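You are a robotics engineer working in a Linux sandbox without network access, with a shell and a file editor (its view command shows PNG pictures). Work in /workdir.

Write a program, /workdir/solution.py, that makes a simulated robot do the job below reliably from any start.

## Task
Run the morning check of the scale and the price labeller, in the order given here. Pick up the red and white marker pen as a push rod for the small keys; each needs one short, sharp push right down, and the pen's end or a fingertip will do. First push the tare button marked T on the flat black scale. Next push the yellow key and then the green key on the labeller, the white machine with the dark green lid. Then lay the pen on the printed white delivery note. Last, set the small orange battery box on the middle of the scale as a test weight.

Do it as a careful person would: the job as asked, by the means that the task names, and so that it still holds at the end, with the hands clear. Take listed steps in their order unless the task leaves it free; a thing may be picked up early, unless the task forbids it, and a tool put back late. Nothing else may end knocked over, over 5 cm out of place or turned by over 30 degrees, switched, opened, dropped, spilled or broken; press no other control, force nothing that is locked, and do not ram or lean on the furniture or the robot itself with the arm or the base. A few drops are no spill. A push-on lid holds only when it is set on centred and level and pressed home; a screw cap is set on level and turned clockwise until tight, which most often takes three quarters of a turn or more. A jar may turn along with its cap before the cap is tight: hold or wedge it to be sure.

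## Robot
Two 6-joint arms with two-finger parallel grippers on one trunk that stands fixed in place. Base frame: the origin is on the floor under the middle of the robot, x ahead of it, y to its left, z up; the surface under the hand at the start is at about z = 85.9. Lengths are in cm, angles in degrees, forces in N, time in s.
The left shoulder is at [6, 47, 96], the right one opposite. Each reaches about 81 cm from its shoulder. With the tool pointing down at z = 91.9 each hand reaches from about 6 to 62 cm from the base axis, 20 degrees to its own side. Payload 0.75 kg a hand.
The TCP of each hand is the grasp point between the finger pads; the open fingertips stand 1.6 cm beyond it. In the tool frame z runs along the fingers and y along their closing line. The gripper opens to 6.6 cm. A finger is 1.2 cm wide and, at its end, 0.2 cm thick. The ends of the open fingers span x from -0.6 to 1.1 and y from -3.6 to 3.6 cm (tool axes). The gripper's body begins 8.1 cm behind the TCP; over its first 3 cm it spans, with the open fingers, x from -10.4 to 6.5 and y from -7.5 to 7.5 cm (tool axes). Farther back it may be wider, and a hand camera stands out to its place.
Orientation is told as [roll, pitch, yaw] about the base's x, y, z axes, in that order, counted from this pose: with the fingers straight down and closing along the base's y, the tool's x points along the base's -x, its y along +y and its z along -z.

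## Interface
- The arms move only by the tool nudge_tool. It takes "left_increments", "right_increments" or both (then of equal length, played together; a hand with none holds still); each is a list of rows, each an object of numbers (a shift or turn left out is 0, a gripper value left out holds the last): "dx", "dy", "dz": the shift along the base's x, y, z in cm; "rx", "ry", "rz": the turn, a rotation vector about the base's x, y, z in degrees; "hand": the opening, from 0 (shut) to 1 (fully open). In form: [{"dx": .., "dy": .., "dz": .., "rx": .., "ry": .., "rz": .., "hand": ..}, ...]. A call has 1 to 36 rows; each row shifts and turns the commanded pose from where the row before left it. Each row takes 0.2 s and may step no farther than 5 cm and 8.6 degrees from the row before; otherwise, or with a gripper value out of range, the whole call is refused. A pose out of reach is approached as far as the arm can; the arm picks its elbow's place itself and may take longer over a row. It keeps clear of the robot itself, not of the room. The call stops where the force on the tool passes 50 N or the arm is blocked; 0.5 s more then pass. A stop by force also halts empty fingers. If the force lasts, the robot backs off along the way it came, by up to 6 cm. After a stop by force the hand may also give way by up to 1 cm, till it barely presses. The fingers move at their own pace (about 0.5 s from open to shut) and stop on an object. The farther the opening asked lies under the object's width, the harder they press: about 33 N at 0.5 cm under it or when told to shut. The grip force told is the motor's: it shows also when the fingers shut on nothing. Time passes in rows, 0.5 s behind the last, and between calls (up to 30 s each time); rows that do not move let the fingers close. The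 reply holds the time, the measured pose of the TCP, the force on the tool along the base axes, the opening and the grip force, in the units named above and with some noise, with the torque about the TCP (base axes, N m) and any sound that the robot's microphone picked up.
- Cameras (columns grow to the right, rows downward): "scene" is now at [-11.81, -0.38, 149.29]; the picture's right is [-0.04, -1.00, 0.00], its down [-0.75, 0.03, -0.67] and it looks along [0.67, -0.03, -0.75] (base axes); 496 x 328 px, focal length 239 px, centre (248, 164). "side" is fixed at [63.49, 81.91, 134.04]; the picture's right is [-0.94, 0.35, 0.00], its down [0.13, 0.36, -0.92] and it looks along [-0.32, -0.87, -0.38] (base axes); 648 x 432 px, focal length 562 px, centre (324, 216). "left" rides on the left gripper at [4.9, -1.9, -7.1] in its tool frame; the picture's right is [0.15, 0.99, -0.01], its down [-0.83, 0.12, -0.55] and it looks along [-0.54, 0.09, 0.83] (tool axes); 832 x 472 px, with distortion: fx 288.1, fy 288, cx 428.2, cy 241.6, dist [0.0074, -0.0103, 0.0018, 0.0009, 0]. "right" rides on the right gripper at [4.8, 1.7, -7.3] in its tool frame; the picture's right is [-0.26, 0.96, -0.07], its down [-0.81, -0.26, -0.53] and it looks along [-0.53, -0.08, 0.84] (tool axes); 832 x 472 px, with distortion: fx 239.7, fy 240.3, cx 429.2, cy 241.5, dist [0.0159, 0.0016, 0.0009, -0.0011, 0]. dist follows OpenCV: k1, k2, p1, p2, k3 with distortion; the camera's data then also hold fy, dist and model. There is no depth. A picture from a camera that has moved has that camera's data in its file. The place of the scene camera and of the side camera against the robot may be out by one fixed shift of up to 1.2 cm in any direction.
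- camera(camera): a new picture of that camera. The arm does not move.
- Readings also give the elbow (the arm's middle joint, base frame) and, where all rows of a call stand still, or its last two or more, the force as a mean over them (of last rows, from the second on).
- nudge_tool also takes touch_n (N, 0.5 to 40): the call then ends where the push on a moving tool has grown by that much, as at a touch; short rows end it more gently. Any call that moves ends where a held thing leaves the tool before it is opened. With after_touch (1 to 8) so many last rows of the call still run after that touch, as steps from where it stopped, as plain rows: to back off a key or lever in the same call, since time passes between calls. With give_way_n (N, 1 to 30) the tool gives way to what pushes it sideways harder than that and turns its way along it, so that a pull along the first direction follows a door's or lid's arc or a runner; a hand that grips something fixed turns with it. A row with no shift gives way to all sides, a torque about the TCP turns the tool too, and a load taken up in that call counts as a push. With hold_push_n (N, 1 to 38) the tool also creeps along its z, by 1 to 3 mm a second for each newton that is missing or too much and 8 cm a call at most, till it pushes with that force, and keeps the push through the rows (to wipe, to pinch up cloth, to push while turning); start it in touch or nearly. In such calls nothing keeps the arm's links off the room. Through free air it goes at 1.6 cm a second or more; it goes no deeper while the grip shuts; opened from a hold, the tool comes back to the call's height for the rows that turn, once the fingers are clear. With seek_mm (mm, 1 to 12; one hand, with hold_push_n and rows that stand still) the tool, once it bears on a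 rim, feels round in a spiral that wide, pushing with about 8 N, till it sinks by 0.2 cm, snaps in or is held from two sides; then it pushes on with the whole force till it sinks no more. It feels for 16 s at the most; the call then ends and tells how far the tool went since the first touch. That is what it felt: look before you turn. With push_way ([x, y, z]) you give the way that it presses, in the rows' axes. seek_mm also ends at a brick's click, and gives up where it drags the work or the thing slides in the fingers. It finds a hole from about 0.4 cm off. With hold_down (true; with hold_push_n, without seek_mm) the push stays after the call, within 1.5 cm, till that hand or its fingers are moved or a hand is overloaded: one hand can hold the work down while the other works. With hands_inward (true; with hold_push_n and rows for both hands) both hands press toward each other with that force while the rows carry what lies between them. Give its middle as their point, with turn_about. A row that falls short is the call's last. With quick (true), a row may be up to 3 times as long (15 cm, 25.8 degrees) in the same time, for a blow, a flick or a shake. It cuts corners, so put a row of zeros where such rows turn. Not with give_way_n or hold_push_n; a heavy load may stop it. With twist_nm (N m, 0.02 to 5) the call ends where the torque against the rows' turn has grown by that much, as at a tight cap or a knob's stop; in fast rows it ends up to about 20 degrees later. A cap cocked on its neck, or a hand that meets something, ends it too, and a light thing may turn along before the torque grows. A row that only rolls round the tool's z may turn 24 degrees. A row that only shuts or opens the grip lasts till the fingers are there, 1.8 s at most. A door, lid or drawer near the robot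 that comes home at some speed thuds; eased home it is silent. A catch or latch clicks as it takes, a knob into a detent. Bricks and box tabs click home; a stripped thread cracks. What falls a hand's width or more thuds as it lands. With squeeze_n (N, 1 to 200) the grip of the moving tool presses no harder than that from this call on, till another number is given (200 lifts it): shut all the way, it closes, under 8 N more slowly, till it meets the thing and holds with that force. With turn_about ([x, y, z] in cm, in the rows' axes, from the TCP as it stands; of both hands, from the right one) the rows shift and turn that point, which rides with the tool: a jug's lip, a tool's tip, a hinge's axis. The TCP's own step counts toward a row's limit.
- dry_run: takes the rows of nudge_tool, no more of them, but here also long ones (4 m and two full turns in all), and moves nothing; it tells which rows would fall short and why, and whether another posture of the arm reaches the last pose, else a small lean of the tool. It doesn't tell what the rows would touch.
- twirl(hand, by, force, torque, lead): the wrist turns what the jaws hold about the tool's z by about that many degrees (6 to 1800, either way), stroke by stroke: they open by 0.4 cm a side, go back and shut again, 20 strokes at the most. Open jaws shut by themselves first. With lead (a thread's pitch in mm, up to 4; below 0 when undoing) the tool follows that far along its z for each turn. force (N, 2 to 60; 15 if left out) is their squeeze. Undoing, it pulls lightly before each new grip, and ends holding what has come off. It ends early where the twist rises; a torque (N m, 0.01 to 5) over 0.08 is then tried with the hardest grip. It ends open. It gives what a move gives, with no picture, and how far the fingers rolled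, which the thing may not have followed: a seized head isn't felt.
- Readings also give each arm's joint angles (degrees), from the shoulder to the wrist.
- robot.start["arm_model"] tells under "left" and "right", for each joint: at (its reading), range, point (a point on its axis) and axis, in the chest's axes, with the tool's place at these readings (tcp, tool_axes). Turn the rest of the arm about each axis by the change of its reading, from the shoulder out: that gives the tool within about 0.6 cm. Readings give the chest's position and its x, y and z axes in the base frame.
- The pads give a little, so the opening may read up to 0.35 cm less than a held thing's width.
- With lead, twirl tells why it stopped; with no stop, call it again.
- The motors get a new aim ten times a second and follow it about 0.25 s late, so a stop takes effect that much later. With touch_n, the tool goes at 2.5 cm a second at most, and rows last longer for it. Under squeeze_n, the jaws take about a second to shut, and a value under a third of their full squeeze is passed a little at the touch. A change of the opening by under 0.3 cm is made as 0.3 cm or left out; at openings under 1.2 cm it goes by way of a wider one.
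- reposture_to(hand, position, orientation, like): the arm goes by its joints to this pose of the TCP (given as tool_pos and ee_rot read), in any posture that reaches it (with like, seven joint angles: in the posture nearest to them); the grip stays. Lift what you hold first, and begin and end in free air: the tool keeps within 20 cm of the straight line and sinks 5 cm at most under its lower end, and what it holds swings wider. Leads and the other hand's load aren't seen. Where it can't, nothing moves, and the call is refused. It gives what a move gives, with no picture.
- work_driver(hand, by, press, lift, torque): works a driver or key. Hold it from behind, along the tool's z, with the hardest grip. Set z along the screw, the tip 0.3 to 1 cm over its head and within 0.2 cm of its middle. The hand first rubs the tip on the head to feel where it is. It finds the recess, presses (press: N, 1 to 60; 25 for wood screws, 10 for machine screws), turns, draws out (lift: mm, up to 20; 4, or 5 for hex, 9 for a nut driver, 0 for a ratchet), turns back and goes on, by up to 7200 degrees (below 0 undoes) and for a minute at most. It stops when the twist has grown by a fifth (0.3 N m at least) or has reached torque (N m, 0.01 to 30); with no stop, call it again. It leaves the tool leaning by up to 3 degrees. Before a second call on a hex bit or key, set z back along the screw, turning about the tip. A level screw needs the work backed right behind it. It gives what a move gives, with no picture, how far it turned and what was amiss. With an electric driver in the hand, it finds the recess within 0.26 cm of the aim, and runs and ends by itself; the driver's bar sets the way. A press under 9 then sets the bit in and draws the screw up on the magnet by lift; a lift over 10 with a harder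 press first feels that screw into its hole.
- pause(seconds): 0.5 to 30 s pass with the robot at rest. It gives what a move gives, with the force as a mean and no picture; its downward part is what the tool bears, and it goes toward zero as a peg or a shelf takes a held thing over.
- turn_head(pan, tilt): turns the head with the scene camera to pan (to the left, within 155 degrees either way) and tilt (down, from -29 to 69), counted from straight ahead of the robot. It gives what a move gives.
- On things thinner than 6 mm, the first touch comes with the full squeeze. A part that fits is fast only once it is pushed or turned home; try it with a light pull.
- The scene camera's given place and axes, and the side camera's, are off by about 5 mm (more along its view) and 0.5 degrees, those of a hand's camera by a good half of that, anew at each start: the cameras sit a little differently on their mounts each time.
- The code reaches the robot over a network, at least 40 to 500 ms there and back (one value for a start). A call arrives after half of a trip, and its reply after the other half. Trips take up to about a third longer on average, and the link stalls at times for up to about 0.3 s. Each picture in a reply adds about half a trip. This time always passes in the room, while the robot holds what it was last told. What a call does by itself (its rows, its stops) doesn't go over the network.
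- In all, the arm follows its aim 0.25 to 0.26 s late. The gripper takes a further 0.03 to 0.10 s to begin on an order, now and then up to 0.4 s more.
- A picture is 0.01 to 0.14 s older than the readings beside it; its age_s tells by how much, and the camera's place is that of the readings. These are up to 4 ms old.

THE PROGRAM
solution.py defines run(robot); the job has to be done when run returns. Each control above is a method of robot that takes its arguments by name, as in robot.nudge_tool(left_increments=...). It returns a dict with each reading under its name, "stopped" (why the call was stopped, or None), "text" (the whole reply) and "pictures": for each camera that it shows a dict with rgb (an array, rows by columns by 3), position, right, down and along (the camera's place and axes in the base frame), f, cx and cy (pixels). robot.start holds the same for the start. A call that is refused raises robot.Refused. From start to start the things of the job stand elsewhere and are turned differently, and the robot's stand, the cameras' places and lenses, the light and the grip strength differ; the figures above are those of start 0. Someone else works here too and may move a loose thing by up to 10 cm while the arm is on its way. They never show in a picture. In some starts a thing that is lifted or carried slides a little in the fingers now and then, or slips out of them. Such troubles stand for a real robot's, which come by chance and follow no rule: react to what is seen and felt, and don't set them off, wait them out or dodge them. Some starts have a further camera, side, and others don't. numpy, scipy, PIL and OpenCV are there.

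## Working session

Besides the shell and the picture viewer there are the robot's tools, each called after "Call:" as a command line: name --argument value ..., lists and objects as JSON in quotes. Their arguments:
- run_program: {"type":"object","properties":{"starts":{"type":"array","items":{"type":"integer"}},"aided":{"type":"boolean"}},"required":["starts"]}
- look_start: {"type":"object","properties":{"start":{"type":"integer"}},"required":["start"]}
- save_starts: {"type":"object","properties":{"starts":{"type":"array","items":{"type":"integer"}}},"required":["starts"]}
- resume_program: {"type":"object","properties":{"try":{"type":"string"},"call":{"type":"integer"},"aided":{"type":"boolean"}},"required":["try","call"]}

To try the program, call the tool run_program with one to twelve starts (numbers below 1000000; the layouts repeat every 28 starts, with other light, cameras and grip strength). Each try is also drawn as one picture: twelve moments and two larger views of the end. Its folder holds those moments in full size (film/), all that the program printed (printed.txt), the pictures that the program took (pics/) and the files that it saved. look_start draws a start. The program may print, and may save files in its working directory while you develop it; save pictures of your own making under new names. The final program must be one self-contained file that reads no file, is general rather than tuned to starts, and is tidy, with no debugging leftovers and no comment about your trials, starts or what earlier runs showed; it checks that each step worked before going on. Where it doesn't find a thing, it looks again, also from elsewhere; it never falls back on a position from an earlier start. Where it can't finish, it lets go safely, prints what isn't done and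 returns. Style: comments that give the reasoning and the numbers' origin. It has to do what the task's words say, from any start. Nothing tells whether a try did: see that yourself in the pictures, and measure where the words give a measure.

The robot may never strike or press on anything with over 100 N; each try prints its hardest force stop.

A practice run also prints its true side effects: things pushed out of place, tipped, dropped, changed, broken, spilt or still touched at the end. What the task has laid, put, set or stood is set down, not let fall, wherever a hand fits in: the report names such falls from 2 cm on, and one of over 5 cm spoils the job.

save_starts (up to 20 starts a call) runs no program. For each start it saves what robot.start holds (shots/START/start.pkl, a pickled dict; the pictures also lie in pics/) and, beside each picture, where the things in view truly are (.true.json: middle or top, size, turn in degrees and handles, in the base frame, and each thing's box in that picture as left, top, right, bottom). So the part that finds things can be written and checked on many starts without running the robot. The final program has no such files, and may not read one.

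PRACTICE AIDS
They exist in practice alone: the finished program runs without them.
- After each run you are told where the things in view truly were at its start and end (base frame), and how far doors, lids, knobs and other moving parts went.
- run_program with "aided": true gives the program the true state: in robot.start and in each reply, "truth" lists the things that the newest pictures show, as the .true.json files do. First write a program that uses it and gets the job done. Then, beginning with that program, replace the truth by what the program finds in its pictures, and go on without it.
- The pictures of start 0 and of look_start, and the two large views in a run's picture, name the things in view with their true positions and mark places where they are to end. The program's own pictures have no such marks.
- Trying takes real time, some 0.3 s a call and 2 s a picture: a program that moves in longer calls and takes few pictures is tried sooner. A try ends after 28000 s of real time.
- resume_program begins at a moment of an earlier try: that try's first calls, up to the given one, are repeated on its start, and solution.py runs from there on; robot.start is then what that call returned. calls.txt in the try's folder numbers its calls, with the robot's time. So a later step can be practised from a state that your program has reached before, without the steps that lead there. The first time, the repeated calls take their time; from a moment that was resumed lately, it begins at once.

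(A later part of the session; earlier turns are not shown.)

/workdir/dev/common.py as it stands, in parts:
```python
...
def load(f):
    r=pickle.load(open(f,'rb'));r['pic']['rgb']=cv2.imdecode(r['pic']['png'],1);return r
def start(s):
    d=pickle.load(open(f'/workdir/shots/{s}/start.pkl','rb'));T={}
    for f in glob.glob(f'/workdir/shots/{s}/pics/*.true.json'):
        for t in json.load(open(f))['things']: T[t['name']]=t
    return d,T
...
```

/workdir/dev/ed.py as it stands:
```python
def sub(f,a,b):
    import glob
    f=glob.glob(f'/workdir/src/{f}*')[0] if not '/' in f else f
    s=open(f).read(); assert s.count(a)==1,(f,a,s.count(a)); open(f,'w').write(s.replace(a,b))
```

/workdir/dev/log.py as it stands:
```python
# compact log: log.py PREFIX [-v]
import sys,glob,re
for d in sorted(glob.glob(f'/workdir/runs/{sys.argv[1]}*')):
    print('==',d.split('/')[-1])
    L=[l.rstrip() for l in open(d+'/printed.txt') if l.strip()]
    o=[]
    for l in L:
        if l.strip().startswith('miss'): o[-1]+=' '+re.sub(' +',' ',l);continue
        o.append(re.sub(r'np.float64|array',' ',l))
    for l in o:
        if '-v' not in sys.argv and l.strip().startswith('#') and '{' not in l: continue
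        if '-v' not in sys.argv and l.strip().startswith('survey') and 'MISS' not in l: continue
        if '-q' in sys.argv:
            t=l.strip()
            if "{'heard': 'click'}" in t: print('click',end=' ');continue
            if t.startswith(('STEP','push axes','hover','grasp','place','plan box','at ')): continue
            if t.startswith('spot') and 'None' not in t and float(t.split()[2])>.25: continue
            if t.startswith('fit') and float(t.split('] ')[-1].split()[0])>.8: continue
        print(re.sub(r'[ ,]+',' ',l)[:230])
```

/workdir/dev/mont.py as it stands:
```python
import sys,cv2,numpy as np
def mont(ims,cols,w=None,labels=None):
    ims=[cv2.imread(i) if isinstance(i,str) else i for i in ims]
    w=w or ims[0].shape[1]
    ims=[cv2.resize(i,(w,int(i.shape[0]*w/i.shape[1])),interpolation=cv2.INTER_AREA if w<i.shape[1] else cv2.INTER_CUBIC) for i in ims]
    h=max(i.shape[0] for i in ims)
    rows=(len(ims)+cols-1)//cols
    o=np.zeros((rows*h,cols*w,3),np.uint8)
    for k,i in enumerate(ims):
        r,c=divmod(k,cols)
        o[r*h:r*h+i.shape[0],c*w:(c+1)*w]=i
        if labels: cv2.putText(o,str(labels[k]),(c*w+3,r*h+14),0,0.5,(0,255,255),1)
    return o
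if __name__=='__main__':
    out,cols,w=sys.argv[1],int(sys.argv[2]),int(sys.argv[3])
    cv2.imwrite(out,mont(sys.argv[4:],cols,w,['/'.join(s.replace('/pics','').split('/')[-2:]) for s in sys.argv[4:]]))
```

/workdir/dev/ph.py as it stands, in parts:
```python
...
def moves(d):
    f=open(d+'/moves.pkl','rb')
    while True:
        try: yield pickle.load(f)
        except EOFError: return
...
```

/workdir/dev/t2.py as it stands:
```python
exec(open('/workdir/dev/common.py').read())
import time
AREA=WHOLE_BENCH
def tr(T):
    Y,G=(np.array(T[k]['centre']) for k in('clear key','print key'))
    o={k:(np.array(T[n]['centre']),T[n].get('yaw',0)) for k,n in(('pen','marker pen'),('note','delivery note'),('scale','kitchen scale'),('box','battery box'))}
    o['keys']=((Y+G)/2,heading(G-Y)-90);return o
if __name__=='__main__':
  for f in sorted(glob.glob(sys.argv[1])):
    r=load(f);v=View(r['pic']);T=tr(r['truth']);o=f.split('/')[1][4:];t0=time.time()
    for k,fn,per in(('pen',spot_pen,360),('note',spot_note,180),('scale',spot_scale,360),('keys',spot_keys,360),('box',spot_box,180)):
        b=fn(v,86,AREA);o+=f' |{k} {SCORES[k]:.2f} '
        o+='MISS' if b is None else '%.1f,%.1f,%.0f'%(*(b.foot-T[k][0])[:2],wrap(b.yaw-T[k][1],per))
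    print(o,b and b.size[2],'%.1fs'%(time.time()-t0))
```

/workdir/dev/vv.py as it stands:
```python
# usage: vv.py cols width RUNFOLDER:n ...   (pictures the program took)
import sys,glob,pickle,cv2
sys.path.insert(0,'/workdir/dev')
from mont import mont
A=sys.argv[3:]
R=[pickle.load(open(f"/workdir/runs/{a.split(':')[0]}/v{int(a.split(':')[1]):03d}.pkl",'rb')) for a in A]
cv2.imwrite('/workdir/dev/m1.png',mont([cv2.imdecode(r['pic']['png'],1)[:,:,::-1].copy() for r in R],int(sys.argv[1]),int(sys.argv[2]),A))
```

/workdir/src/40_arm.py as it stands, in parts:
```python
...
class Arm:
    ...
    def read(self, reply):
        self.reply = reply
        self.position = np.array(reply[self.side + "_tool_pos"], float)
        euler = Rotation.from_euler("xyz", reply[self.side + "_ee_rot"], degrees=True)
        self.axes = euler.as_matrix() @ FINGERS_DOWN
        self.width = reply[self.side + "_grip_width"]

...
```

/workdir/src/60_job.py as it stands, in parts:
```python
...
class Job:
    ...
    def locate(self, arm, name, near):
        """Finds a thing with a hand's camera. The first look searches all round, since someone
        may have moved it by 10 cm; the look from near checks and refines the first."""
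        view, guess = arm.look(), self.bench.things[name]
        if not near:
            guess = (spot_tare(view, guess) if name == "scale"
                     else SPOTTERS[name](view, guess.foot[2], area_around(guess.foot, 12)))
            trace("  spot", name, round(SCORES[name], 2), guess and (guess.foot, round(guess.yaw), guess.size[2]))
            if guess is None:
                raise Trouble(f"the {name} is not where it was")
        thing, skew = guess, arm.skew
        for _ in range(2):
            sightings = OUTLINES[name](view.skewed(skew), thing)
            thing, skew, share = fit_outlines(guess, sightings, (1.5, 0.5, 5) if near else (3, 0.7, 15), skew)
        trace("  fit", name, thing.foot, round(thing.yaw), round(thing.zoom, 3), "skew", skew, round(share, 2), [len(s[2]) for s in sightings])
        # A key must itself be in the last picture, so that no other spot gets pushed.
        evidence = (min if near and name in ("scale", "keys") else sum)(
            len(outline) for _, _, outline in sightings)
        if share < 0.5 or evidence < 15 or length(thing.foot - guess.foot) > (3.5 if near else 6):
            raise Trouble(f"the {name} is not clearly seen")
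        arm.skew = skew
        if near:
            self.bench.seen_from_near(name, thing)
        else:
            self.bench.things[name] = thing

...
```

Call:
run_program --starts '[292,293,294,295,296,297,299,300,301,302,303,304]'

```text
start 292: the program ran to its end; ended at 173 s after 92 calls; force stops 0; side effects: none; picture: runs/031_start292/film.png
truly, at the start (base frame, cm): marker pen middle [40.2, 47.2, 86.4], turned 100.0 degrees; kitchen scale tare button middle [49.8, -15.9, 87.4], slid to -0.0 (shut 0.0, open 0.2); clear key middle [62.6, -7.0, 95.7], slid to -0.0 (shut 0.0, open 0.2); print key middle [62.4, -1.5, 95.7], slid to -0.0 (shut 0.0, open 0.2); delivery note middle [56.8, 28.6, 85.5], turned -92.0 degrees; battery box middle [43.3, 23.3, 87.5], turned 131.0 degrees; kitchen scale pan top [42.2, -6.9, 87.3], turned 12.0 degrees; kitchen scale middle [42.6, -8.6, 86.4], turned 12.0 degrees; right bench drawer middle [43.2, -27.1, 73.6], slid to 0.0 (shut 0.0, open 33.0); price labeller middle [67.5, -10.4, 96.3], turned -88.0 degrees
truly, at the end (base frame, cm): marker pen middle [56.6, 27.7, 86.5], turned -90.0 degrees; kitchen scale tare button middle [49.8, -15.9, 87.4], slid to -0.0 (shut 0.0, open 0.2); clear key middle [62.6, -7.0, 95.7], slid to -0.0 (shut 0.0, open 0.2); print key middle [62.4, -1.5, 95.7], slid to -0.0 (shut 0.0, open 0.2); delivery note middle [56.8, 28.6, 85.5], turned -92.0 degrees; battery box middle [42.2, -6.3, 89.3]; kitchen scale pan top [42.2, -6.9, 87.3], turned 12.0 degrees; bathroom cleaner cap middle [56.3, 61.3, 89.0], turned -177.0 degrees; bathroom cleaner bottle middle [55.7, 71.4, 89.0], turned -177.0 degrees
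truly, parts that move: kitchen scale tare button slides from 0 (shut) to 2 (open) mm: -0 at the start, -0 to -0 on the way, -0 at the end; clear key slides from 0 (shut) to 2 (open) mm: -0 at the start, -0 to -0 on the way, -0 at the end; print key slides from 0 (shut) to 2 (open) mm: -0 at the start, -0 to -0 on the way, -0 at the end; right bench drawer slides from 0 (shut) to 330 (open) mm: 0 at the start, 0 to 0 on the way, 0 at the end; left bench drawer slides from 0 (shut) to 330 (open) mm: 0 at the start, 0 to 0 on the way, 0 at the end; labeller roll lid turns from 0 (shut) to 105 (open) degrees: -0 at the start, -0 to -0 on the way, -0 at the end

start 293: the program ran to its end; ended at 234 s after 108 calls; force stops 0; side effects: none; picture: runs/031_start293/film.png
truly, at the start (base frame, cm): marker pen middle [43.8, 27.5, 87.5], turned -135.0 degrees; kitchen scale tare button middle [54.3, -27.0, 88.5], slid to -0.0 (shut 0.0, open 0.2); clear key middle [69.5, -19.1, 96.8], slid to -0.0 (shut 0.0, open 0.2); print key middle [70.0, -13.6, 96.8], slid to -0.0 (shut 0.0, open 0.2); delivery note middle [66.6, 22.5, 86.6], turned 96.0 degrees; battery box middle [52.4, 4.0, 88.6], turned -14.0 degrees; kitchen scale pan top [50.4, -15.9, 88.4], turned -8.0 degrees; kitchen scale middle [50.2, -17.7, 87.5], turned -8.0 degrees
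truly, at the end (base frame, cm): marker pen middle [67.7, 23.8, 87.5], turned 140.0 degrees; kitchen scale tare button middle [54.5, -26.9, 88.5], slid to -0.0 (shut 0.0, open 0.2); clear key middle [69.5, -19.1, 96.8], slid to -0.0 (shut 0.0, open 0.2); print key middle [70.0, -13.6, 96.8], slid to -0.0 (shut 0.0, open 0.2); delivery note middle [66.6, 22.5, 86.6], turned 96.0 degrees; battery box middle [50.5, -16.4, 90.4]; kitchen scale pan top [50.5, -15.9, 88.4], turned -8.0 degrees
truly, parts that move: kitchen scale tare button slides from 0 (shut) to 2 (open) mm: -0 at the start, -0 to -0 on the way, -0 at the end; clear key slides from 0 (shut) to 2 (open) mm: -0 at the start, -0 to -0 on the way, -0 at the end; print key slides from 0 (shut) to 2 (open) mm: -0 at the start, -0 to -0 on the way, -0 at the end; left bench drawer slides from 0 (shut) to 330 (open) mm: 0 at the start, 0 to 0 on the way, 0 at the end; right bench drawer slides from 0 (shut) to 330 (open) mm: 0 at the start, 0 to 0 on the way, 0 at the end; labeller roll lid turns from 0 (shut) to 105 (open) degrees: -0 at the start, -0 to -0 on the way, -0 at the end

start 294: the program ran to its end; ended at 212 s after 93 calls; force stops 0; side effects: none; picture: runs/031_start294/film.png
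truly, at the start (base frame, cm): marker pen middle [29.8, 28.1, 85.9], turned 65.0 degrees; kitchen scale tare button middle [50.3, -17.7, 86.9], slid to -0.0 (shut 0.0, open 0.2); clear key middle [62.7, -8.6, 95.2], slid to -0.0 (shut 0.0, open 0.2); print key middle [62.8, -3.1, 95.2], slid to -0.0 (shut 0.0, open 0.2); delivery note middle [56.1, 40.4, 85.0], turned -164.0 degrees; battery box middle [44.5, 13.3, 87.0], turned -169.0 degrees; kitchen scale pan top [43.7, -7.9, 86.8], turned 6.0 degrees; kitchen scale middle [43.9, -9.7, 85.9], turned 6.0 degrees; price labeller middle [67.5, -12.2, 95.8], turned -91.0 degrees
truly, at the end (base frame, cm): marker pen middle [57.2, 40.7, 85.9], turned 50.0 degrees; kitchen scale tare button middle [50.4, -17.6, 86.9], slid to -0.0 (shut 0.0, open 0.2); clear key middle [62.7, -8.6, 95.2], slid to -0.0 (shut 0.0, open 0.2); print key middle [62.8, -3.1, 95.2], slid to -0.0 (shut 0.0, open 0.2); delivery note middle [55.7, 40.8, 85.0], turned -164.0 degrees; battery box middle [44.3, -7.6, 88.8]; kitchen scale pan top [43.8, -7.9, 86.8], turned 7.0 degrees
truly, parts that move: kitchen scale tare button slides from 0 (shut) to 2 (open) mm: -0 at the start, -0 to -0 on the way, -0 at the end; clear key slides from 0 (shut) to 2 (open) mm: -0 at the start, -0 to -0 on the way, -0 at the end; print key slides from 0 (shut) to 2 (open) mm: -0 at the start, -0 to -0 on the way, -0 at the end; left bench drawer slides from 0 (shut) to 330 (open) mm: 0 at the start, 0 to 0 on the way, 0 at the end; labeller roll lid turns from 0 (shut) to 105 (open) degrees: -0 at the start, -0 to -0 on the way, -0 at the end; right bench drawer slides from 0 (shut) to 330 (open) mm: 0 at the start, 0 to 0 on the way, 0 at the end

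start 295: the program ran to its end; ended at 195 s after 91 calls; force stops 0; side effects: none; picture: runs/031_start295/film.png
truly, at the start (base frame, cm): marker pen middle [44.9, 29.2, 87.3], turned -73.0 degrees; kitchen scale tare button middle [49.0, -19.5, 88.3], slid to -0.0 (shut 0.0, open 0.2); clear key middle [62.4, -11.1, 96.6], slid to -0.0 (shut 0.0, open 0.2); print key middle [63.0, -5.6, 96.6], slid to -0.0 (shut 0.0, open 0.2); delivery note middle [60.0, 23.0, 86.4], turned -115.0 degrees; battery box middle [49.1, 8.3, 88.4], turned 11.0 degrees; kitchen scale pan top [43.7, -9.0, 88.2], turned -1.0 degrees; kitchen scale middle [43.7, -10.8, 87.3], turned -1.0 degrees; right bench drawer middle [40.3, -28.1, 74.4], slid to 0.0 (shut 0.0, open 33.0); price labeller middle [66.8, -15.1, 97.1], turned -97.0 degrees
truly, at the end (base frame, cm): marker pen middle [60.5, 23.4, 87.3], turned -159.0 degrees; kitchen scale tare button middle [49.0, -19.5, 88.3], slid to -0.0 (shut 0.0, open 0.2); clear key middle [62.4, -11.1, 96.6], slid to -0.0 (shut 0.0, open 0.2); print key middle [63.0, -5.6, 96.6], slid to -0.0 (shut 0.0, open 0.2); delivery note middle [60.0, 23.0, 86.4], turned -115.0 degrees; battery box middle [43.7, -8.6, 90.2]; kitchen scale pan top [43.7, -9.0, 88.2], turned -1.0 degrees
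truly, parts that move: kitchen scale tare button slides from 0 (shut) to 2 (open) mm: -0 at the start, -0 to -0 on the way, -0 at the end; clear key slides from 0 (shut) to 2 (open) mm: -0 at the start, -0 to -0 on the way, -0 at the end; print key slides from 0 (shut) to 2 (open) mm: -0 at the start, -0 to -0 on the way, -0 at the end; right bench drawer slides from 0 (shut) to 330 (open) mm: 0 at the start, 0 to 0 on the way, 0 at the end; left bench drawer slides from 0 (shut) to 330 (open) mm: 0 at the start, 0 to 0 on the way, 0 at the end; labeller roll lid turns from 0 (shut) to 105 (open) degrees: -0 at the start, -0 to -0 on the way, -0 at the end

start 296: the program ran to its end; ended at 210 s after 102 calls; force stops 0; side effects: none; picture: runs/031_start296/film.png
truly, at the start (base frame, cm): marker pen middle [34.9, 29.2, 87.3], turned 62.0 degrees; kitchen scale tare button middle [52.0, -12.5, 88.3], slid to -0.0 (shut 0.0, open 0.2); clear key middle [63.4, -3.4, 96.6], slid to -0.0 (shut 0.0, open 0.2); print key middle [63.1, 2.1, 96.6], slid to -0.0 (shut 0.0, open 0.2); delivery note middle [52.0, 37.6, 86.4], turned -115.0 degrees; battery box middle [31.4, 11.9, 88.4], turned -79.0 degrees; kitchen scale pan top [43.1, -4.8, 88.2], turned 21.0 degrees; kitchen scale middle [43.7, -6.5, 87.3], turned 21.0 degrees; right bench drawer middle [44.5, -24.0, 74.5], slid to 0.0 (shut 0.0, open 33.0)
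truly, at the end (base frame, cm): marker pen middle [51.5, 37.6, 87.4], turned 26.0 degrees; kitchen scale tare button middle [52.2, -12.4, 88.3], slid to -0.0 (shut 0.0, open 0.2); clear key middle [63.4, -3.4, 96.6], slid to -0.0 (shut 0.0, open 0.2); print key middle [63.1, 2.1, 96.6], slid to -0.0 (shut 0.0, open 0.2); delivery note middle [51.7, 38.4, 86.4], turned -115.0 degrees; battery box middle [42.6, -5.5, 90.2]; kitchen scale pan top [42.9, -5.2, 88.2], turned 24.0 degrees; bathroom cleaner bottle middle [55.2, 70.1, 89.9], turned -160.0 degrees; left bench drawer middle [40.4, 51.9, 74.5], slid to 0.0 (shut 0.0, open 33.0)
truly, parts that move: kitchen scale tare button slides from 0 (shut) to 2 (open) mm: -0 at the start, -0 to -0 on the way, -0 at the end; clear key slides from 0 (shut) to 2 (open) mm: -0 at the start, -0 to -0 on the way, -0 at the end; print key slides from 0 (shut) to 2 (open) mm: -0 at the start, -0 to -0 on the way, -0 at the end; right bench drawer slides from 0 (shut) to 330 (open) mm: 0 at the start, 0 to 0 on the way, 0 at the end; left bench drawer slides from 0 (shut) to 330 (open) mm: 0 at the start, 0 to 0 on the way, 0 at the end; labeller roll lid turns from 0 (shut) to 105 (open) degrees: -0 at the start, -0 to -0 on the way, -0 at the end

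start 297: the program ran to its end; ended at 173 s after 89 calls; force stops 0; side effects: none; picture: runs/031_start297/film.png
truly, at the start (base frame, cm): marker pen middle [51.6, 28.7, 87.5], turned 177.0 degrees; kitchen scale tare button middle [54.7, -30.7, 88.5], slid to -0.0 (shut 0.0, open 0.2); clear key middle [67.3, -23.2, 96.8], slid to -0.0 (shut 0.0, open 0.2); print key middle [67.5, -17.7, 96.8], slid to -0.0 (shut 0.0, open 0.2); delivery note middle [62.2, 16.7, 86.6], turned -179.0 degrees; battery box middle [40.3, 4.0, 88.6], turned 112.0 degrees; kitchen scale pan top [47.5, -21.4, 88.4], turned 10.0 degrees; kitchen scale middle [47.8, -23.2, 87.5], turned 10.0 degrees
truly, at the end (base frame, cm): marker pen middle [63.0, 18.2, 87.6], turned 153.0 degrees; kitchen scale tare button middle [54.9, -30.7, 88.5], slid to -0.0 (shut 0.0, open 0.2); clear key middle [67.3, -23.2, 96.8], slid to -0.0 (shut 0.0, open 0.2); print key middle [67.5, -17.7, 96.8], slid to -0.0 (shut 0.0, open 0.2); delivery note middle [62.8, 17.9, 86.6], turned -179.0 degrees; battery box middle [47.5, -21.6, 90.4]; kitchen scale pan top [47.5, -21.5, 88.4], turned 11.0 degrees; kitchen scale middle [47.9, -23.2, 87.5], turned 11.0 degrees; right bench drawer middle [46.7, -42.0, 74.7], slid to 0.0 (shut 0.0, open 33.0)
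truly, parts that move: kitchen scale tare button slides from 0 (shut) to 2 (open) mm: -0 at the start, -0 to -0 on the way, -0 at the end; clear key slides from 0 (shut) to 2 (open) mm: -0 at the start, -0 to -0 on the way, -0 at the end; print key slides from 0 (shut) to 2 (open) mm: -0 at the start, -0 to -0 on the way, -0 at the end; right bench drawer slides from 0 (shut) to 330 (open) mm: 0 at the start, 0 to 0 on the way, 0 at the end; left bench drawer slides from 0 (shut) to 330 (open) mm: 0 at the start, 0 to 0 on the way, 0 at the end; labeller roll lid turns from 0 (shut) to 105 (open) degrees: -0 at the start, -0 to -0 on the way, -0 at the end

start 299: the program ran to its end; ended at 166 s after 87 calls; force stops 0; side effects: none; picture: runs/031_start299/film.png
truly, at the start (base frame, cm): marker pen middle [39.8, 23.8, 87.3], turned 7.0 degrees; kitchen scale tare button middle [51.0, -17.0, 88.3], slid to -0.0 (shut 0.0, open 0.2); clear key middle [63.3, -7.8, 96.6], slid to -0.0 (shut 0.0, open 0.2); print key middle [62.8, -2.3, 96.6], slid to -0.0 (shut 0.0, open 0.2); delivery note middle [55.2, 25.5, 86.4], turned 99.0 degrees; battery box middle [55.4, 9.0, 88.4], turned -152.0 degrees; kitchen scale pan top [42.1, -9.3, 88.2], turned 21.0 degrees; kitchen scale middle [42.8, -11.0, 87.3], turned 21.0 degrees
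truly, at the end (base frame, cm): marker pen middle [55.0, 26.5, 87.3], turned -41.0 degrees; kitchen scale tare button middle [51.1, -17.0, 88.3], slid to -0.0 (shut 0.0, open 0.2); clear key middle [63.3, -7.8, 96.6], slid to -0.0 (shut 0.0, open 0.2); print key middle [62.8, -2.3, 96.6], slid to -0.0 (shut 0.0, open 0.2); delivery note middle [55.2, 25.5, 86.4], turned 99.0 degrees; battery box middle [41.8, -9.4, 90.2]; kitchen scale pan top [42.0, -9.5, 88.2], turned 23.0 degrees; bathroom cleaner bottle middle [52.9, 65.3, 89.9], turned -138.0 degrees; grey tote middle [56.8, 68.8, 91.9], turned -48.0 degrees; left bench drawer middle [38.1, 46.5, 74.5], slid to 0.0 (shut 0.0, open 33.0)
truly, parts that move: kitchen scale tare button slides from 0 (shut) to 2 (open) mm: -0 at the start, -0 to -0 on the way, -0 at the end; clear key slides from 0 (shut) to 2 (open) mm: -0 at the start, -0 to -0 on the way, -0 at the end; print key slides from 0 (shut) to 2 (open) mm: -0 at the start, -0 to -0 on the way, -0 at the end; left bench drawer slides from 0 (shut) to 330 (open) mm: 0 at the start, 0 to 0 on the way, 0 at the end; labeller roll lid turns from 0 (shut) to 105 (open) degrees: -0 at the start, -0 to -0 on the way, -0 at the end; right bench drawer slides from 0 (shut) to 330 (open) mm: 0 at the start, 0 to 0 on the way, 0 at the end

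start 300: the program ran to its end; ended at 191 s after 98 calls; force stops 0; side effects: none; picture: runs/031_start300/film.png
truly, at the start (base frame, cm): marker pen middle [40.0, 34.3, 87.4], turned 111.0 degrees; kitchen scale tare button middle [48.2, -18.1, 88.4], slid to -0.0 (shut 0.0, open 0.2); clear key middle [59.9, -8.2, 96.6], slid to -0.0 (shut 0.0, open 0.2); print key middle [59.9, -2.7, 96.6], slid to -0.0 (shut 0.0, open 0.2); delivery note middle [53.2, 28.2, 86.5], turned -90.0 degrees; battery box middle [30.1, 22.4, 88.5], turned 10.0 degrees; kitchen scale pan top [41.6, -8.4, 88.3], turned 6.0 degrees; kitchen scale middle [41.8, -10.2, 87.4], turned 6.0 degrees; price labeller middle [64.8, -11.7, 97.2], turned -89.0 degrees; labeller roll lid middle [68.6, -5.6, 97.1], turned to -0.0 degrees (shut 0.0, open 105.0); right bench drawer middle [40.1, -27.9, 74.5], slid to 0.0 (shut 0.0, open 33.0)
truly, at the end (base frame, cm): marker pen middle [53.6, 28.8, 87.3], turned 120.0 degrees; kitchen scale tare button middle [48.4, -17.9, 88.4], slid to -0.0 (shut 0.0, open 0.2); clear key middle [59.9, -8.2, 96.6], slid to -0.0 (shut 0.0, open 0.2); print key middle [59.9, -2.7, 96.6], slid to -0.0 (shut 0.0, open 0.2); delivery note middle [52.1, 27.6, 86.5], turned -89.0 degrees; battery box middle [41.3, -8.3, 90.3]; kitchen scale pan top [41.6, -8.3, 88.3], turned 7.0 degrees; bathroom cleaner bottle middle [55.3, 67.6, 89.9], turned 174.0 degrees; left bench drawer middle [39.5, 48.1, 74.5], slid to 0.0 (shut 0.0, open 33.0)
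truly, parts that move: kitchen scale tare button slides from 0 (shut) to 2 (open) mm: -0 at the start, -0 to -0 on the way, -0 at the end; clear key slides from 0 (shut) to 2 (open) mm: -0 at the start, -0 to -0 on the way, -0 at the end; print key slides from 0 (shut) to 2 (open) mm: -0 at the start, -0 to -0 on the way, -0 at the end; labeller roll lid turns from 0 (shut) to 105 (open) degrees: -0 at the start, -0 to -0 on the way, -0 at the end; right bench drawer slides from 0 (shut) to 330 (open) mm: 0 at the start, 0 to 0 on the way, 0 at the end; left bench drawer slides from 0 (shut) to 330 (open) mm: 0 at the start, 0 to 0 on the way, 0 at the end

start 301: the program ran to its end; ended at 177 s after 90 calls; force stops 0; side effects: none; picture: runs/031_start301/film.png
truly, at the start (base frame, cm): marker pen middle [39.5, 39.3, 87.4], turned 106.0 degrees; kitchen scale tare button middle [45.5, -18.6, 88.4], slid to -0.0 (shut 0.0, open 0.2); clear key middle [58.1, -8.3, 96.7], slid to -0.0 (shut 0.0, open 0.2); print key middle [58.0, -2.8, 96.7], slid to -0.0 (shut 0.0, open 0.2); delivery note middle [52.4, 22.5, 86.5], turned 105.0 degrees; battery box middle [34.3, 22.4, 88.5], turned 159.0 degrees; kitchen scale pan top [39.1, -8.7, 88.3], turned 5.0 degrees; kitchen scale middle [39.3, -10.5, 87.4], turned 5.0 degrees; price labeller middle [63.0, -11.8, 97.3], turned -89.0 degrees; labeller roll lid middle [66.7, -5.7, 97.1], turned to -0.0 degrees (shut 0.0, open 105.0); boxed bulb middle [67.3, 26.6, 92.3], turned -86.0 degrees; right bench drawer middle [38.3, -28.1, 74.6], slid to 0.0 (shut 0.0, open 33.0)
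truly, at the end (base frame, cm): marker pen middle [52.8, 22.5, 87.4], turned 145.0 degrees; kitchen scale tare button middle [45.6, -18.5, 88.4], slid to -0.0 (shut 0.0, open 0.2); clear key middle [58.1, -8.3, 96.7], slid to -0.0 (shut 0.0, open 0.2); print key middle [58.0, -2.8, 96.7], slid to -0.0 (shut 0.0, open 0.2); delivery note middle [52.4, 22.5, 86.5], turned 105.0 degrees; battery box middle [39.0, -9.3, 90.3]; kitchen scale pan top [39.1, -8.7, 88.3], turned 6.0 degrees; left bench drawer middle [37.5, 47.9, 74.6], slid to 0.0 (shut 0.0, open 33.0)
truly, parts that move: kitchen scale tare button slides from 0 (shut) to 2 (open) mm: -0 at the start, -0 to -0 on the way, -0 at the end; clear key slides from 0 (shut) to 2 (open) mm: -0 at the start, -0 to -0 on the way, -0 at the end; print key slides from 0 (shut) to 2 (open) mm: -0 at the start, -0 to -0 on the way, -0 at the end; labeller roll lid turns from 0 (shut) to 105 (open) degrees: -0 at the start, -0 to -0 on the way, -0 at the end; right bench drawer slides from 0 (shut) to 330 (open) mm: 0 at the start, 0 to 0 on the way, 0 at the end; left bench drawer slides from 0 (shut) to 330 (open) mm: 0 at the start, 0 to 0 on the way, 0 at the end

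start 302: the program ran to its end; ended at 213 s after 115 calls; force stops 3, the hardest at 50 N; side effects: none; picture: runs/031_start302/film.png
truly, at the start (base frame, cm): marker pen middle [37.2, 11.8, 86.2], turned -107.0 degrees; kitchen scale tare button middle [48.6, -33.6, 87.2], slid to -0.0 (shut 0.0, open 0.2); clear key middle [64.0, -23.9, 95.5], slid to -0.0 (shut 0.0, open 0.2); print key middle [64.6, -18.4, 95.5], slid to -0.0 (shut 0.0, open 0.2); delivery note middle [62.1, 21.9, 85.3], turned -15.0 degrees; battery box middle [59.7, -7.1, 87.3], turned 137.0 degrees; kitchen scale pan top [45.3, -22.3, 87.1], turned -12.0 degrees; kitchen scale middle [44.9, -24.1, 86.2], turned -12.0 degrees
truly, at the end (base frame, cm): marker pen middle [62.1, 21.3, 86.2], turned -21.0 degrees; kitchen scale tare button middle [48.6, -33.6, 87.2], slid to -0.0 (shut 0.0, open 0.2); clear key middle [64.0, -23.9, 95.5], slid to -0.0 (shut 0.0, open 0.2); print key middle [64.6, -18.4, 95.5], slid to -0.0 (shut 0.0, open 0.2); delivery note middle [62.1, 21.9, 85.3], turned -15.0 degrees; battery box middle [45.7, -22.3, 89.1]; kitchen scale pan top [45.3, -22.3, 87.1], turned -12.0 degrees; kitchen scale middle [44.9, -24.1, 86.2], turned -12.0 degrees; right bench drawer middle [42.2, -41.2, 73.4], slid to 0.0 (shut 0.0, open 33.0)
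truly, parts that move: kitchen scale tare button slides from 0 (shut) to 2 (open) mm: -0 at the start, -0 to -0 on the way, -0 at the end; clear key slides from 0 (shut) to 2 (open) mm: -0 at the start, -0 to -0 on the way, -0 at the end; print key slides from 0 (shut) to 2 (open) mm: -0 at the start, -0 to -0 on the way, -0 at the end; right bench drawer slides from 0 (shut) to 330 (open) mm: 0 at the start, 0 to 0 on the way, 0 at the end; left bench drawer slides from 0 (shut) to 330 (open) mm: 0 at the start, 0 to 0 on the way, 0 at the end; labeller roll lid turns from 0 (shut) to 105 (open) degrees: -0 at the start, -0 to -0 on the way, -0 at the end

start 303: the program ran to its end; ended at 158 s after 87 calls; force stops 0; side effects: none; picture: runs/031_start303/film.png
truly, at the start (base frame, cm): marker pen middle [31.2, 38.3, 87.0], turned 110.0 degrees; kitchen scale tare button middle [48.3, -15.3, 88.0], slid to -0.0 (shut 0.0, open 0.2); clear key middle [61.9, -7.0, 96.3], slid to -0.0 (shut 0.0, open 0.2); print key middle [62.0, -1.5, 96.3], slid to -0.0 (shut 0.0, open 0.2); delivery note middle [53.0, 31.1, 86.1], turned 116.0 degrees; battery box middle [33.1, 18.2, 88.1], turned 8.0 degrees; kitchen scale pan top [41.5, -5.7, 87.9], turned 8.0 degrees; kitchen scale middle [41.7, -7.5, 87.0], turned 8.0 degrees; price labeller middle [66.7, -10.5, 96.8], turned -90.0 degrees; boxed bulb middle [72.1, 26.0, 91.8], turned -43.0 degrees; labeller roll lid middle [70.6, -4.6, 96.7], turned to -0.0 degrees (shut 0.0, open 105.0)
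truly, at the end (base frame, cm): marker pen middle [53.4, 30.8, 87.0], turned 148.0 degrees; kitchen scale tare button middle [48.3, -15.3, 88.0], slid to -0.0 (shut 0.0, open 0.2); clear key middle [61.9, -7.0, 96.3], slid to -0.0 (shut 0.0, open 0.2); print key middle [62.0, -1.5, 96.3], slid to -0.0 (shut 0.0, open 0.2); delivery note middle [52.9, 30.7, 86.1], turned 116.0 degrees; battery box middle [41.8, -5.9, 89.9]; kitchen scale pan top [41.5, -5.7, 87.9], turned 8.0 degrees
truly, parts that move: kitchen scale tare button slides from 0 (shut) to 2 (open) mm: -0 at the start, -0 to -0 on the way, -0 at the end; clear key slides from 0 (shut) to 2 (open) mm: -0 at the start, -0 to -0 on the way, -0 at the end; print key slides from 0 (shut) to 2 (open) mm: -0 at the start, -0 to -0 on the way, -0 at the end; labeller roll lid turns from 0 (shut) to 105 (open) degrees: -0 at the start, -0 to -0 on the way, -0 at the end; left bench drawer slides from 0 (shut) to 330 (open) mm: 0 at the start, 0 to 0 on the way, 0 at the end; right bench drawer slides from 0 (shut) to 330 (open) mm: 0 at the start, 0 to 0 on the way, 0 at the end

start 304: the program ran to its end; ended at 178 s after 91 calls; force stops 0; side effects: none; picture: runs/031_start304/film.png
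truly, at the start (base frame, cm): marker pen middle [34.3, 44.6, 87.0], turned -176.0 degrees; kitchen scale tare button middle [44.5, -17.5, 88.0], slid to -0.0 (shut 0.0, open 0.2); clear key middle [58.8, -7.6, 96.2], slid to -0.0 (shut 0.0, open 0.2); print key middle [58.6, -2.1, 96.2], slid to -0.0 (shut 0.0, open 0.2); delivery note middle [51.1, 26.2, 86.1], turned 112.0 degrees; battery box middle [28.2, 6.6, 88.1], turned 30.0 degrees; kitchen scale pan top [39.4, -7.0, 87.9], turned -2.0 degrees; kitchen scale middle [39.3, -8.8, 87.0], turned -2.0 degrees; price labeller middle [63.8, -10.9, 96.8], turned -88.0 degrees; labeller roll lid middle [67.4, -4.7, 96.7], turned to -0.0 degrees (shut 0.0, open 105.0); right bench drawer middle [39.7, -27.9, 74.1], slid to 0.0 (shut 0.0, open 33.0)
truly, at the end (base frame, cm): marker pen middle [51.3, 25.8, 87.0], turned 143.0 degrees; kitchen scale tare button middle [44.5, -17.5, 88.0], slid to -0.0 (shut 0.0, open 0.2); clear key middle [58.8, -7.6, 96.2], slid to -0.0 (shut 0.0, open 0.2); print key middle [58.6, -2.1, 96.2], slid to -0.0 (shut 0.0, open 0.2); delivery note middle [51.2, 26.3, 86.1], turned 112.0 degrees; battery box middle [39.7, -7.1, 89.9]; kitchen scale pan top [39.4, -7.0, 87.9], turned -2.0 degrees; left bench drawer middle [36.5, 48.0, 74.1], slid to 0.0 (shut 0.0, open 33.0)
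truly, parts that move: kitchen scale tare button slides from 0 (shut) to 2 (open) mm: -0 at the start, -0 to -0 on the way, -0 at the end; clear key slides from 0 (shut) to 2 (open) mm: -0 at the start, -0 to -0 on the way, -0 at the end; print key slides from 0 (shut) to 2 (open) mm: -0 at the start, -0 to -0 on the way, -0 at the end; labeller roll lid turns from 0 (shut) to 105 (open) degrees: -0 at the start, -0 to -0 on the way, -0 at the end; right bench drawer slides from 0 (shut) to 330 (open) mm: 0 at the start, 0 to 0 on the way, 0 at the end; left bench drawer slides from 0 (shut) to 330 (open) mm: 0 at the start, 0 to 0 on the way, 0 at the end
```

```bash
cd /workdir && python dev/log.py 031 -q | grep -v "on scale\|^ pen on note" | cut -c1-170
```

```text
== 031_start292
click click click  pen on note [-1.24 0.12 -0. ]
The morning check is done.
== 031_start293
click click click  pen on note [ 1.07 -1.84 -0. ]
The morning check is done.
== 031_start294
click click click  pen on note [ 1.05 -0.28 -0. ]
The morning check is done.
== 031_start295
click click click  pen on note [ 1.32 -0.99 -0. ]
The morning check is done.
== 031_start296
Trying to push the tare button: the scale is not clearly seen.
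click click click  pen on note [-0.83 0.07 -0. ]
The morning check is done.
== 031_start297
click click click  pen on note [ 0.25 0.69 -0. ]
The morning check is done.
== 031_start299
click click click  pen on note [ 1.57 0.14 -0. ]
The morning check is done.
== 031_start300
click click click  pen on note [ 1.53 -1.68 0. ]
 fit box [31.02 22.35 86.11] 13 1.003 skew [ 1.24 1.11 -0.83] 0.04 [46]
Trying to set the box on the scale: the box is not clearly seen.
The morning check is done.
== 031_start301
click click click  pen on note [-0.04 -0.16 -0. ]
The morning check is done.
== 031_start302
click click click  pen on note [ 0.6 0.34 -0. ]
 #73 t142.9 L 19 [59.44 -5.94 91.21] [-10.4 -56.7 -36.5] F [-23.1 22.1 -3.8] w 4.64 3.1 move<travel {'stopped': 'stopped in row 4 (left hand): the force on the tool passe
 #74 t144.5 L 24 [58.52 -5.19 89.62] [-10.1 -55.1 -36.9] F [-26.7 23.3 -0.4] w 4.64 4.2 move<travel {'stopped': 'stopped in row 5 (left hand): the force on the tool passe
 #75 t146.4 L 22 [57.11 -3.72 89.75] [-9.2 -55.6 -36.8] F [-21.9 19.1 -1.2] w 4.64 3.6 move<travel {'stopped': 'stopped in row 7 (left hand): the force on the tool passed
The morning check is done.
== 031_start303
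click click click  pen on note [-0.72 -0.83 -0. ]
The morning check is done.
== 031_start304
click click click  pen on note [-0.99 -0.16 -0. ]
The morning check is done.
```

```bash
cd /workdir && python dev/log.py 031_start296 -v | sed -n '/push the tare/,/push the yellow/p' | cut -c1-170; python dev/log.py 031_start300 -v | grep -E "box|pic" | sed -n '8,32p' | cut -c1-150; python - <<'EOF'
import pickle
f=open('/workdir/runs/031_start296/moves.pkl','rb')
try:
  while 1:
    h,rows,o,st=pickle.load(f)
    if o.get('heard'): print(len(rows),[round(r.get('dz',0),1) for r in rows],[l for l in o['text'].splitlines() if 'click' in l])
except EOFError: pass
EOF
```

```text
STEP push the tare button
 #21 t44.3 L 1 [36.03 29.77 91.81] [-1.1 0.0 65.0] F [-12.2 5.4 -3.0] w 1.55 32.8 hold_pen<push_tare
 #22 t46.1 R 3 [25.65 -47.43 113.67] [1.2 0.1 -0.1] F [5.9 -1.2 3.0] w 0.0 25.7 grip<push
push axes [ 37.57 25. -90. 0.39] 0.390625
 #23 t50.7 R 19 [46.25 -14.66 101.74] [23.3 -0.7 -52.3] F [3.9 2.3 7.6] w 0.0 25.5 move<travel
 #24 pic v004 right locate<first_look<push
 spot scale 0.88 ( ([43.8 -7.21 86.22]) 22 (1.8))
 fit scale [44.03 -6.1 85.94] 26 0.995 skew [ 6.92 -0.58 -0.08] 0.96 [39 28]
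 #25 t54.0 R 9 [53.37 -13.98 92.64] [24.9 0.2 -52.5] F [3.4 3.4 5.8] w 0.0 26.0 move<travel
 #26 pic v005 right locate<push<push_tare
 fit scale [43.22 -7.47 85.72] 27 0.995 skew [ 2.55 0.25 -1.64] 0.95 [14 41]
Trying to push the tare button: the scale is not clearly seen.
STEP push the tare button
 #27 t60.0 R 23 [26.38 -46.75 114.25] [1.7 0.3 -0.1] F [10.7 1.5 8.2] w 0.0 25.8 move<park
 #29 pic v006 scene overviews<survey<attempt
 survey scale 0.62 [43.76 -5.64 86.22] 22 1.8
 #30 t65.2 L 1 [36.04 29.79 91.81] [-1.1 0.0 65.0] F [-12.0 5.7 -2.8] w 1.55 33.2 hold_pen<push_tare
 #31 t66.6 R 3 [26.36 -46.75 114.25] [1.7 0.3 -0.1] F [10.3 0.8 7.4] w 0.0 26.0 grip<push
push axes [ 37.59 25. -90. 0.39] 0.390625
 #32 t71.0 R 18 [44.49 -16.04 102.25] [23.5 -0.5 -52.6] F [3.3 3.0 7.9] w 0.0 25.8 move<travel
 #33 pic v007 right locate<first_look<push
 spot scale 0.86 ( ([44.12 -5.36 86.22]) 22 (1.8))
 fit scale [43.96 -6.03 86.05] 26 0.997 skew [ 6.56 -0.8 -0.19] 0.95 [45 30]
 #34 t74.2 R 9 [53.66 -13.93 93.81] [24.8 0.2 -52.5] F [4.7 3.4 7.3] w 0.0 26.3 move<travel
 #35 pic v008 right locate<push<push_tare
 fit scale [43.25 -7.51 85.9 ] 26 0.997 skew [ 2.53 -0.23 -1.61] 0.92 [21 40]
 #36 t76.2 R 3 [51.79 -13.63 92.89] [25.0 -0.1 -52.3] F [18.0 12.6 -1.2] w 0.0 25.9 move<go
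 #37 t77.4 R 2 [51.35 -13.5 91.63] [25.1 -0.1 -52.3] F [4.1 2.4 7.2] w 0.0 25.6 move<go
 #38 t78.7 R 2 [51.59 -13.32 91.51] [24.7 0.1 -52.5] F [-15.0 -10.7 -2.5] w 0.0 26.0 move<go
 hover [-0.06 0.14 2.06]
 #39 t81.5 R 10 [51.83 -13.47 93.14] [24.9 -0.1 -52.7] F [-2.3 -2.4 -9.3] w 0.0 25.8 push<push_tare {'heard': 'click'}
STEP push the yellow key
 #13 t32.4 L 1 [39.8 34.18 88.48] [0.4 -4.9 -68.9] F [2.5 -1.8 7.4] w 4.59 0.1 touch_down<pick_up
 #14 t33.3 L 1 [39.89 34.17 88.23] [0.4 -5.0 -68.9] F [0.3 -0.5 10.6] w 4.62 0.3 touch_down<pick_up
 #15 t34.2 L 1 [39.91 34.18 88.23] [0.4 -5.1 -68.9] F [-4.1 1.9 20.3] w 4.65 1.8 touch_down<pick_up
 #16 t35.0 L 1 [39.94 34.19 88.22] [0.5 -5.2 -68.9] F [-2.6 2.7 28.6] w 4.68 2.7 touch_down<pick_up
 #17 t35.9 L 1 [39.87 34.17 88.22] [0.3 -5.1 -68.9] F [-3.4 3.0 9.0] w 4.56 0.1 touch_down<pick_up
 #18 t37.4 L 3 [39.11 33.84 88.14] [-1.4 -4.5 -68.7] F [-8.0 0.7 16.3] w 1.56 30.8 grip<pick_up
 #24 pic v004 right locate<first_look<push
 #26 pic v005 right locate<push<push_tare
 #35 pic v006 right locate<first_look<push
 #37 pic v007 right locate<push<push_key
 #44 pic v008 right locate<first_look<push
 #46 pic v009 right locate<push<push_key
 #67 pic v010 scene overviews<survey<lay_pen
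 survey box 0.9 [29.41 23.65 86.29] 10 4.0
STEP set the box on the scale
 box on scale [ 11.52 -31.58 1.83]
 plan box [0.76 2.58 inf inf]
 #68 t130.8 L 3 [24.14 54.88 114.6] [1.2 -1.2 -0.1] F [0.3 -0.6 1.2] w 6.6 0.0 grip<pick_up
 #70 pic v011 left locate<first_look<pick_up
 spot box 0.93 ( ([30.01 23.53 85.89]) 10 (4.0))
 fit box [29.94 23.6 85.8 ] 10 0.998 skew [ 0.36 0.49 -0. ] 1.0 [47]
 #72 t139.5 L 3 [28.3 23.54 94.52] [0.3 -40.1 9.8] F [0.8 -2.6 6.5] w 6.6 0.0 grip<pick_up
 #73 pic v012 left locate<pick_up<weigh_box
 fit box [31.02 22.35 86.11] 13 1.003 skew [ 1.24 1.11 -0.83] 0.04 [46]
Trying to set the box on the scale: the box is not clearly seen.
10 [-1.0, -0.8, -0.8, -0.8, -0.9, 0.0, 2.8, 2.8, 2.9, 0] ['heard: click']
10 [-1.5, -1.3, -1.3, -1.0, 0.0, 3.6, 3.6, 1.7, 1.7, 0] ['heard: click']
11 [-3.1, -2.3, -1.3, -1.2, 0.0, 3.7, 3.7, 1.1, 1.1, 1.1, 0] ['heard: click']
```

```bash
cd /workdir && python dev/log.py 031_start300 -v | grep -E "box|pic " | sed -n '/not clearly/,$p' | head -16 | cut -c1-150; cat dev/ov.py | head -30; python dev/vv.py 2 700 031_start300:12 031_start300:15
```

```text
Trying to set the box on the scale: the box is not clearly seen.
STEP set the box on the scale
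 #76 pic v013 scene overviews<survey<attempt
 survey box 0.89 [37.78 19.28 86.29] 8 4.0
 box on scale [ 3.11 -27.18 1.83]
 plan box [0.73 2.52 inf inf]
 #79 pic v014 left locate<first_look<pick_up
 spot box 0.91 ( ([38.12 19.33 85.94]) 8 (4.0))
 fit box [38.38 19.34 85.94] 8 1.0 skew [ 0.37 -0.29 0.01] 1.0 [44]
 #82 pic v015 left locate<pick_up<weigh_box
 fit box [39.28 19.27 85.93] 8 0.998 skew [-0.75 2.26 -0.26] 1.0 [44]
 #98 pic v016 scene overviews<survey<weigh_box
 survey box 0.63 [40.66 -7.84 88.05] 123 4.0
 box on scale [ 0.72 -0.05 -0. ]
# usage: ov.py cols width  RUNFOLDERPREFIX:pic:name ...   overlay of fit (guess from spotter near truth)
exec(open('/workdir/dev/t2.py').read().split("if __name__")[0])
def trace(*a): pass
class Replay(FakeRobot):
    def camera(s,camera): return {'pictures':{camera:s.pic}}
def handview(d,n,calib=True):
    st=pickle.load(open(d+'/start.pkl','rb')) if os.path.exists(d+'/start.pkl') else start(int(d.split('start')[-1]))[0]
    r=load(f'{d}/v{n:03d}.pkl')
    if r['cam'] in('scene','side'): return View(r['pic']),r,None
    R=Replay(st);A=Arm(R,r['cam'])
    for k in range(1,n+1):
        q=load(f'{d}/v{k:03d}.pkl')
        if q['cam']==r['cam']:
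            R.pic=q['pic'];A.read(q['read'])
            if not calib: A.calibrate=lambda *a:None;A.mount_error*=0
            v=A.look()
    return v,r,A
SZ=dict(pen=(13.5,1.8,1.8),scale=SCALE_SIZE,box=BOX_SIZE,keys=(4.4,10.6,KEY_HEIGHT),note=(21,14.8,0))
def trueblock(r,name):
    c,y=tr(r['truth'])[name];return Block(c-UP*(SZ[name][2]/2 if name!='keys' else 10.2),y,SZ[name])
def draw(r,b,S,skew,zoom=2):
    im=cv2.resize(r['pic']['rgb'][:,:,::-1],None,fx=zoom,fy=zoom,interpolation=cv2.INTER_CUBIC);al=[]
    for v,part,o in S:
        p=((v.skewed(skew) if skew is not None else v).pixels(b.point(part))+.5)*zoom-.5;al.append(p)
        cv2.polylines(im,[cv2.convexHull(np.clip(p,-9000,9000).round().astype(np.int32))],True,(0,255,0),1)
        for q in o: cv2.circle(im,tuple(((q+.5)*zoom).astype(int).tolist()),1,(255,0,255),-1)
    al=np.vstack(al);lo=np.maximum(al.min(0)-40,0).astype(int);hi=np.minimum(al.max(0)+40,im.shape[1::-1]).astype(int)
    c=(lo+hi)//2;h=max(hi[1]-lo[1],(hi[0]-lo[0])*2//3,60);return cv2.getRectSubPix(im,(int(h*1.5),int(h)),(float(c[0]),float(c[1])))
if __name__=='__main__':
  ims=[]
```

View /workdir/dev/m1.png

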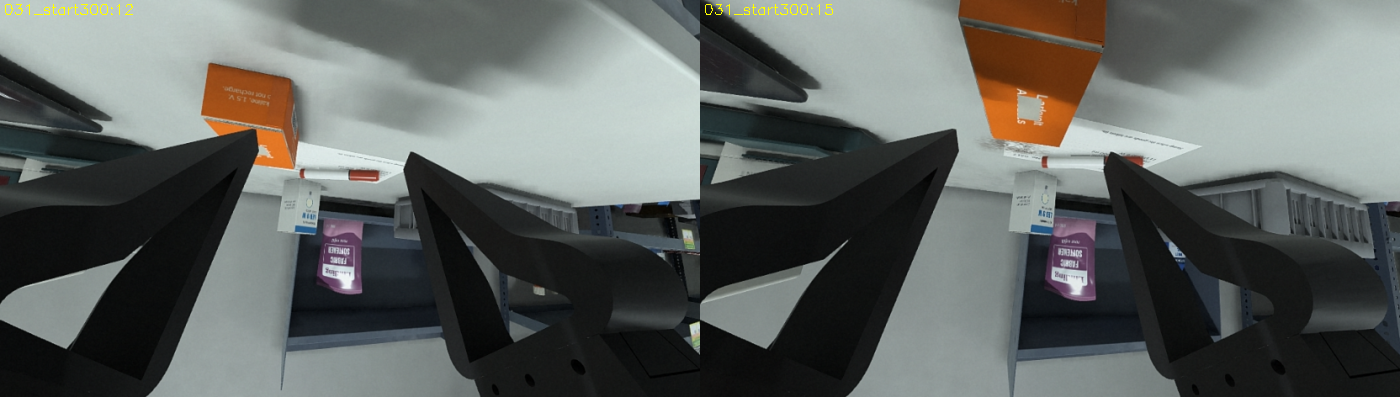

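```bash
cd /workdir && grep -H "^Trying\|slip" runs/*/printed.txt | sed 's#runs/##; s#/printed.txt##' | uniq -c | cut -c1-140 | tail -40; cat > /tmp/e.py <<'EOF'
exec(open('dev/ed.py').read())
sub('60','''        # A key must itself be in the last picture, so that no other spot gets pushed.
        evidence = (min if near and name in ("scale", "keys") else sum)(
            len(outline) for _, _, outline in sightings)
''','''        counts = [len(outline) for _, _, outline in sightings]
        evidence = sum(counts)
        if near and name in ("scale", "keys"):
            # The T or both keys must be in the last picture, so that no other spot gets pushed.
            evidence = sum(counts[1:]) if name == "scale" else min(counts)
''')
EOF
python /tmp/e.py
```

```text
      1 011_start14:Trying to set the box on the scale: the box is not clearly seen.
      2 011_start7:Trying to pick up the pen: the left hand cannot get at the pen.
      1 013_start1:Trying to set the box on the scale: the left arm was stopped.
      1 013_start1:Trying to set the box on the scale: the left hand cannot bring the box there.
      1 013_start14:Trying to pick up the pen: the pen is not clearly seen.
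      2 013_start14:Trying to push the tare button: the scale is not clearly seen.
      2 013_start7:Trying to pick up the pen: the left hand cannot get at the pen.
      5 017_start1:Trying to set the box on the scale: the box is not where it was.
      1 017_start22:Trying to push the tare button: the key did not click.
      5 017_start22:Trying to set the box on the scale: the box is not where it was.
      5 017_start7:Trying to pick up the pen: the pen is not clearly seen.
      1 018_start1:Trying to pick up the pen: the pen is not clearly seen.
      1 018_start1:Trying to set the box on the scale: the left arm was stopped.
      1 018_start22:Trying to set the box on the scale: the left arm was stopped.
      5 019_start115:Trying to push the tare button: the scale is not clearly seen.
      1 019_start116:Trying to set the box on the scale: the box is off the scale's middle.
      1 019_start117:Trying to set the box on the scale: the box slipped out of the fingers.
      1 019_start117:Trying to set the box on the scale: the right arm was stopped.
      3 019_start117:Trying to set the box on the scale: the box is not where it was.
      1 019_start118:Trying to pick up the pen: the pen slipped out of the fingers.
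      2 019_start120:Trying to push the tare button: the key did not click.
      1 019_start123:Trying to pick up the pen: the pen is not clearly seen.
      1 019_start123:Trying to set the box on the scale: the box is off the scale's middle.
      1 019_start126:Trying to pick up the pen: the pen is not clearly seen.
      1 024_start129:Trying to push the tare button: the scale is not clearly seen.
      3 024_start130:Trying to push the tare button: the scale is not clearly seen.
      1 024_start130:Trying to lay the pen on the note: the pen does not lie on the note.
      2 024_start130:Trying to lay the pen on the note: the fingers missed the pen.
      1 024_start130:Trying to lay the pen on the note: the pen is not clearly seen.
      1 024_start130:Trying to lay the pen on the note: the fingers missed the pen.
      1 024_start132:Trying to lay the pen on the note: the pen does not lie on the note.
      1 024_start132:Trying to see that the pen is still on the note: the fingers missed the pen.
      1 024_start136:Trying to pick up the pen: the pen is not clearly seen.
      1 024_start136:Trying to push the tare button: the scale is not clearly seen.
      1 025_start197:Trying to set the box on the scale: the box is not clearly seen.
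      4 025_start197:Trying to set the box on the scale: the left arm was stopped.
      3 025_start197:Trying to clear the left hand: the left arm was stopped.
      1 025_start198:Trying to pick up the pen: the pen is not clearly seen.
      1 031_start296:Trying to push the tare button: the scale is not clearly seen.
      1 031_start300:Trying to set the box on the scale: the box is not clearly seen.
```

```bash
cd /workdir && cat > dev/fault.py <<'EOF'

# ---- practice only: the fingers are opened once in mid-carry, to exercise the recovery code
class _Fault:
    def __init__(s,r):
        s._r=r; s.start=r.start; s.Refused=r.Refused; s.done=set()
        s.rng=np.random.default_rng(int(r.start['pictures']['scene']['rgb'].sum()))
    def __getattr__(s,name): return getattr(s._r,name)
    def nudge_tool(s,**kw):
        import sys
        fr=sys._getframe(1); st={}
        while fr: st[fr.f_code.co_name]=fr; fr=fr.f_back
        if 'travel' in st and 'set_down' in st:
            g=st['set_down'].f_locals['grasp']
            if g.name not in s.done:
                s.done.add(g.name); (key,rows),=kw.items(); k=max(1,int(len(rows)*s.rng.uniform(.35,.8)))
                s._r.nudge_tool(**{key:rows[:k]+[{}]})
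                s._r.nudge_tool(**{key:[{'hand':1 if g.name=='box' else .5},{}]})
                s._r.nudge_tool(**{key:[{'hand':0},{}]})
                print('FAULT',g.name,k,len(rows)); kw={key:rows[k:]}
        return s._r.nudge_tool(**kw)
_run0=run
def run(robot): _run0(_Fault(robot))
EOF
cat src/*.py dev/fault.py dev/debug.py > solution.py
```

```text
(no output)
```

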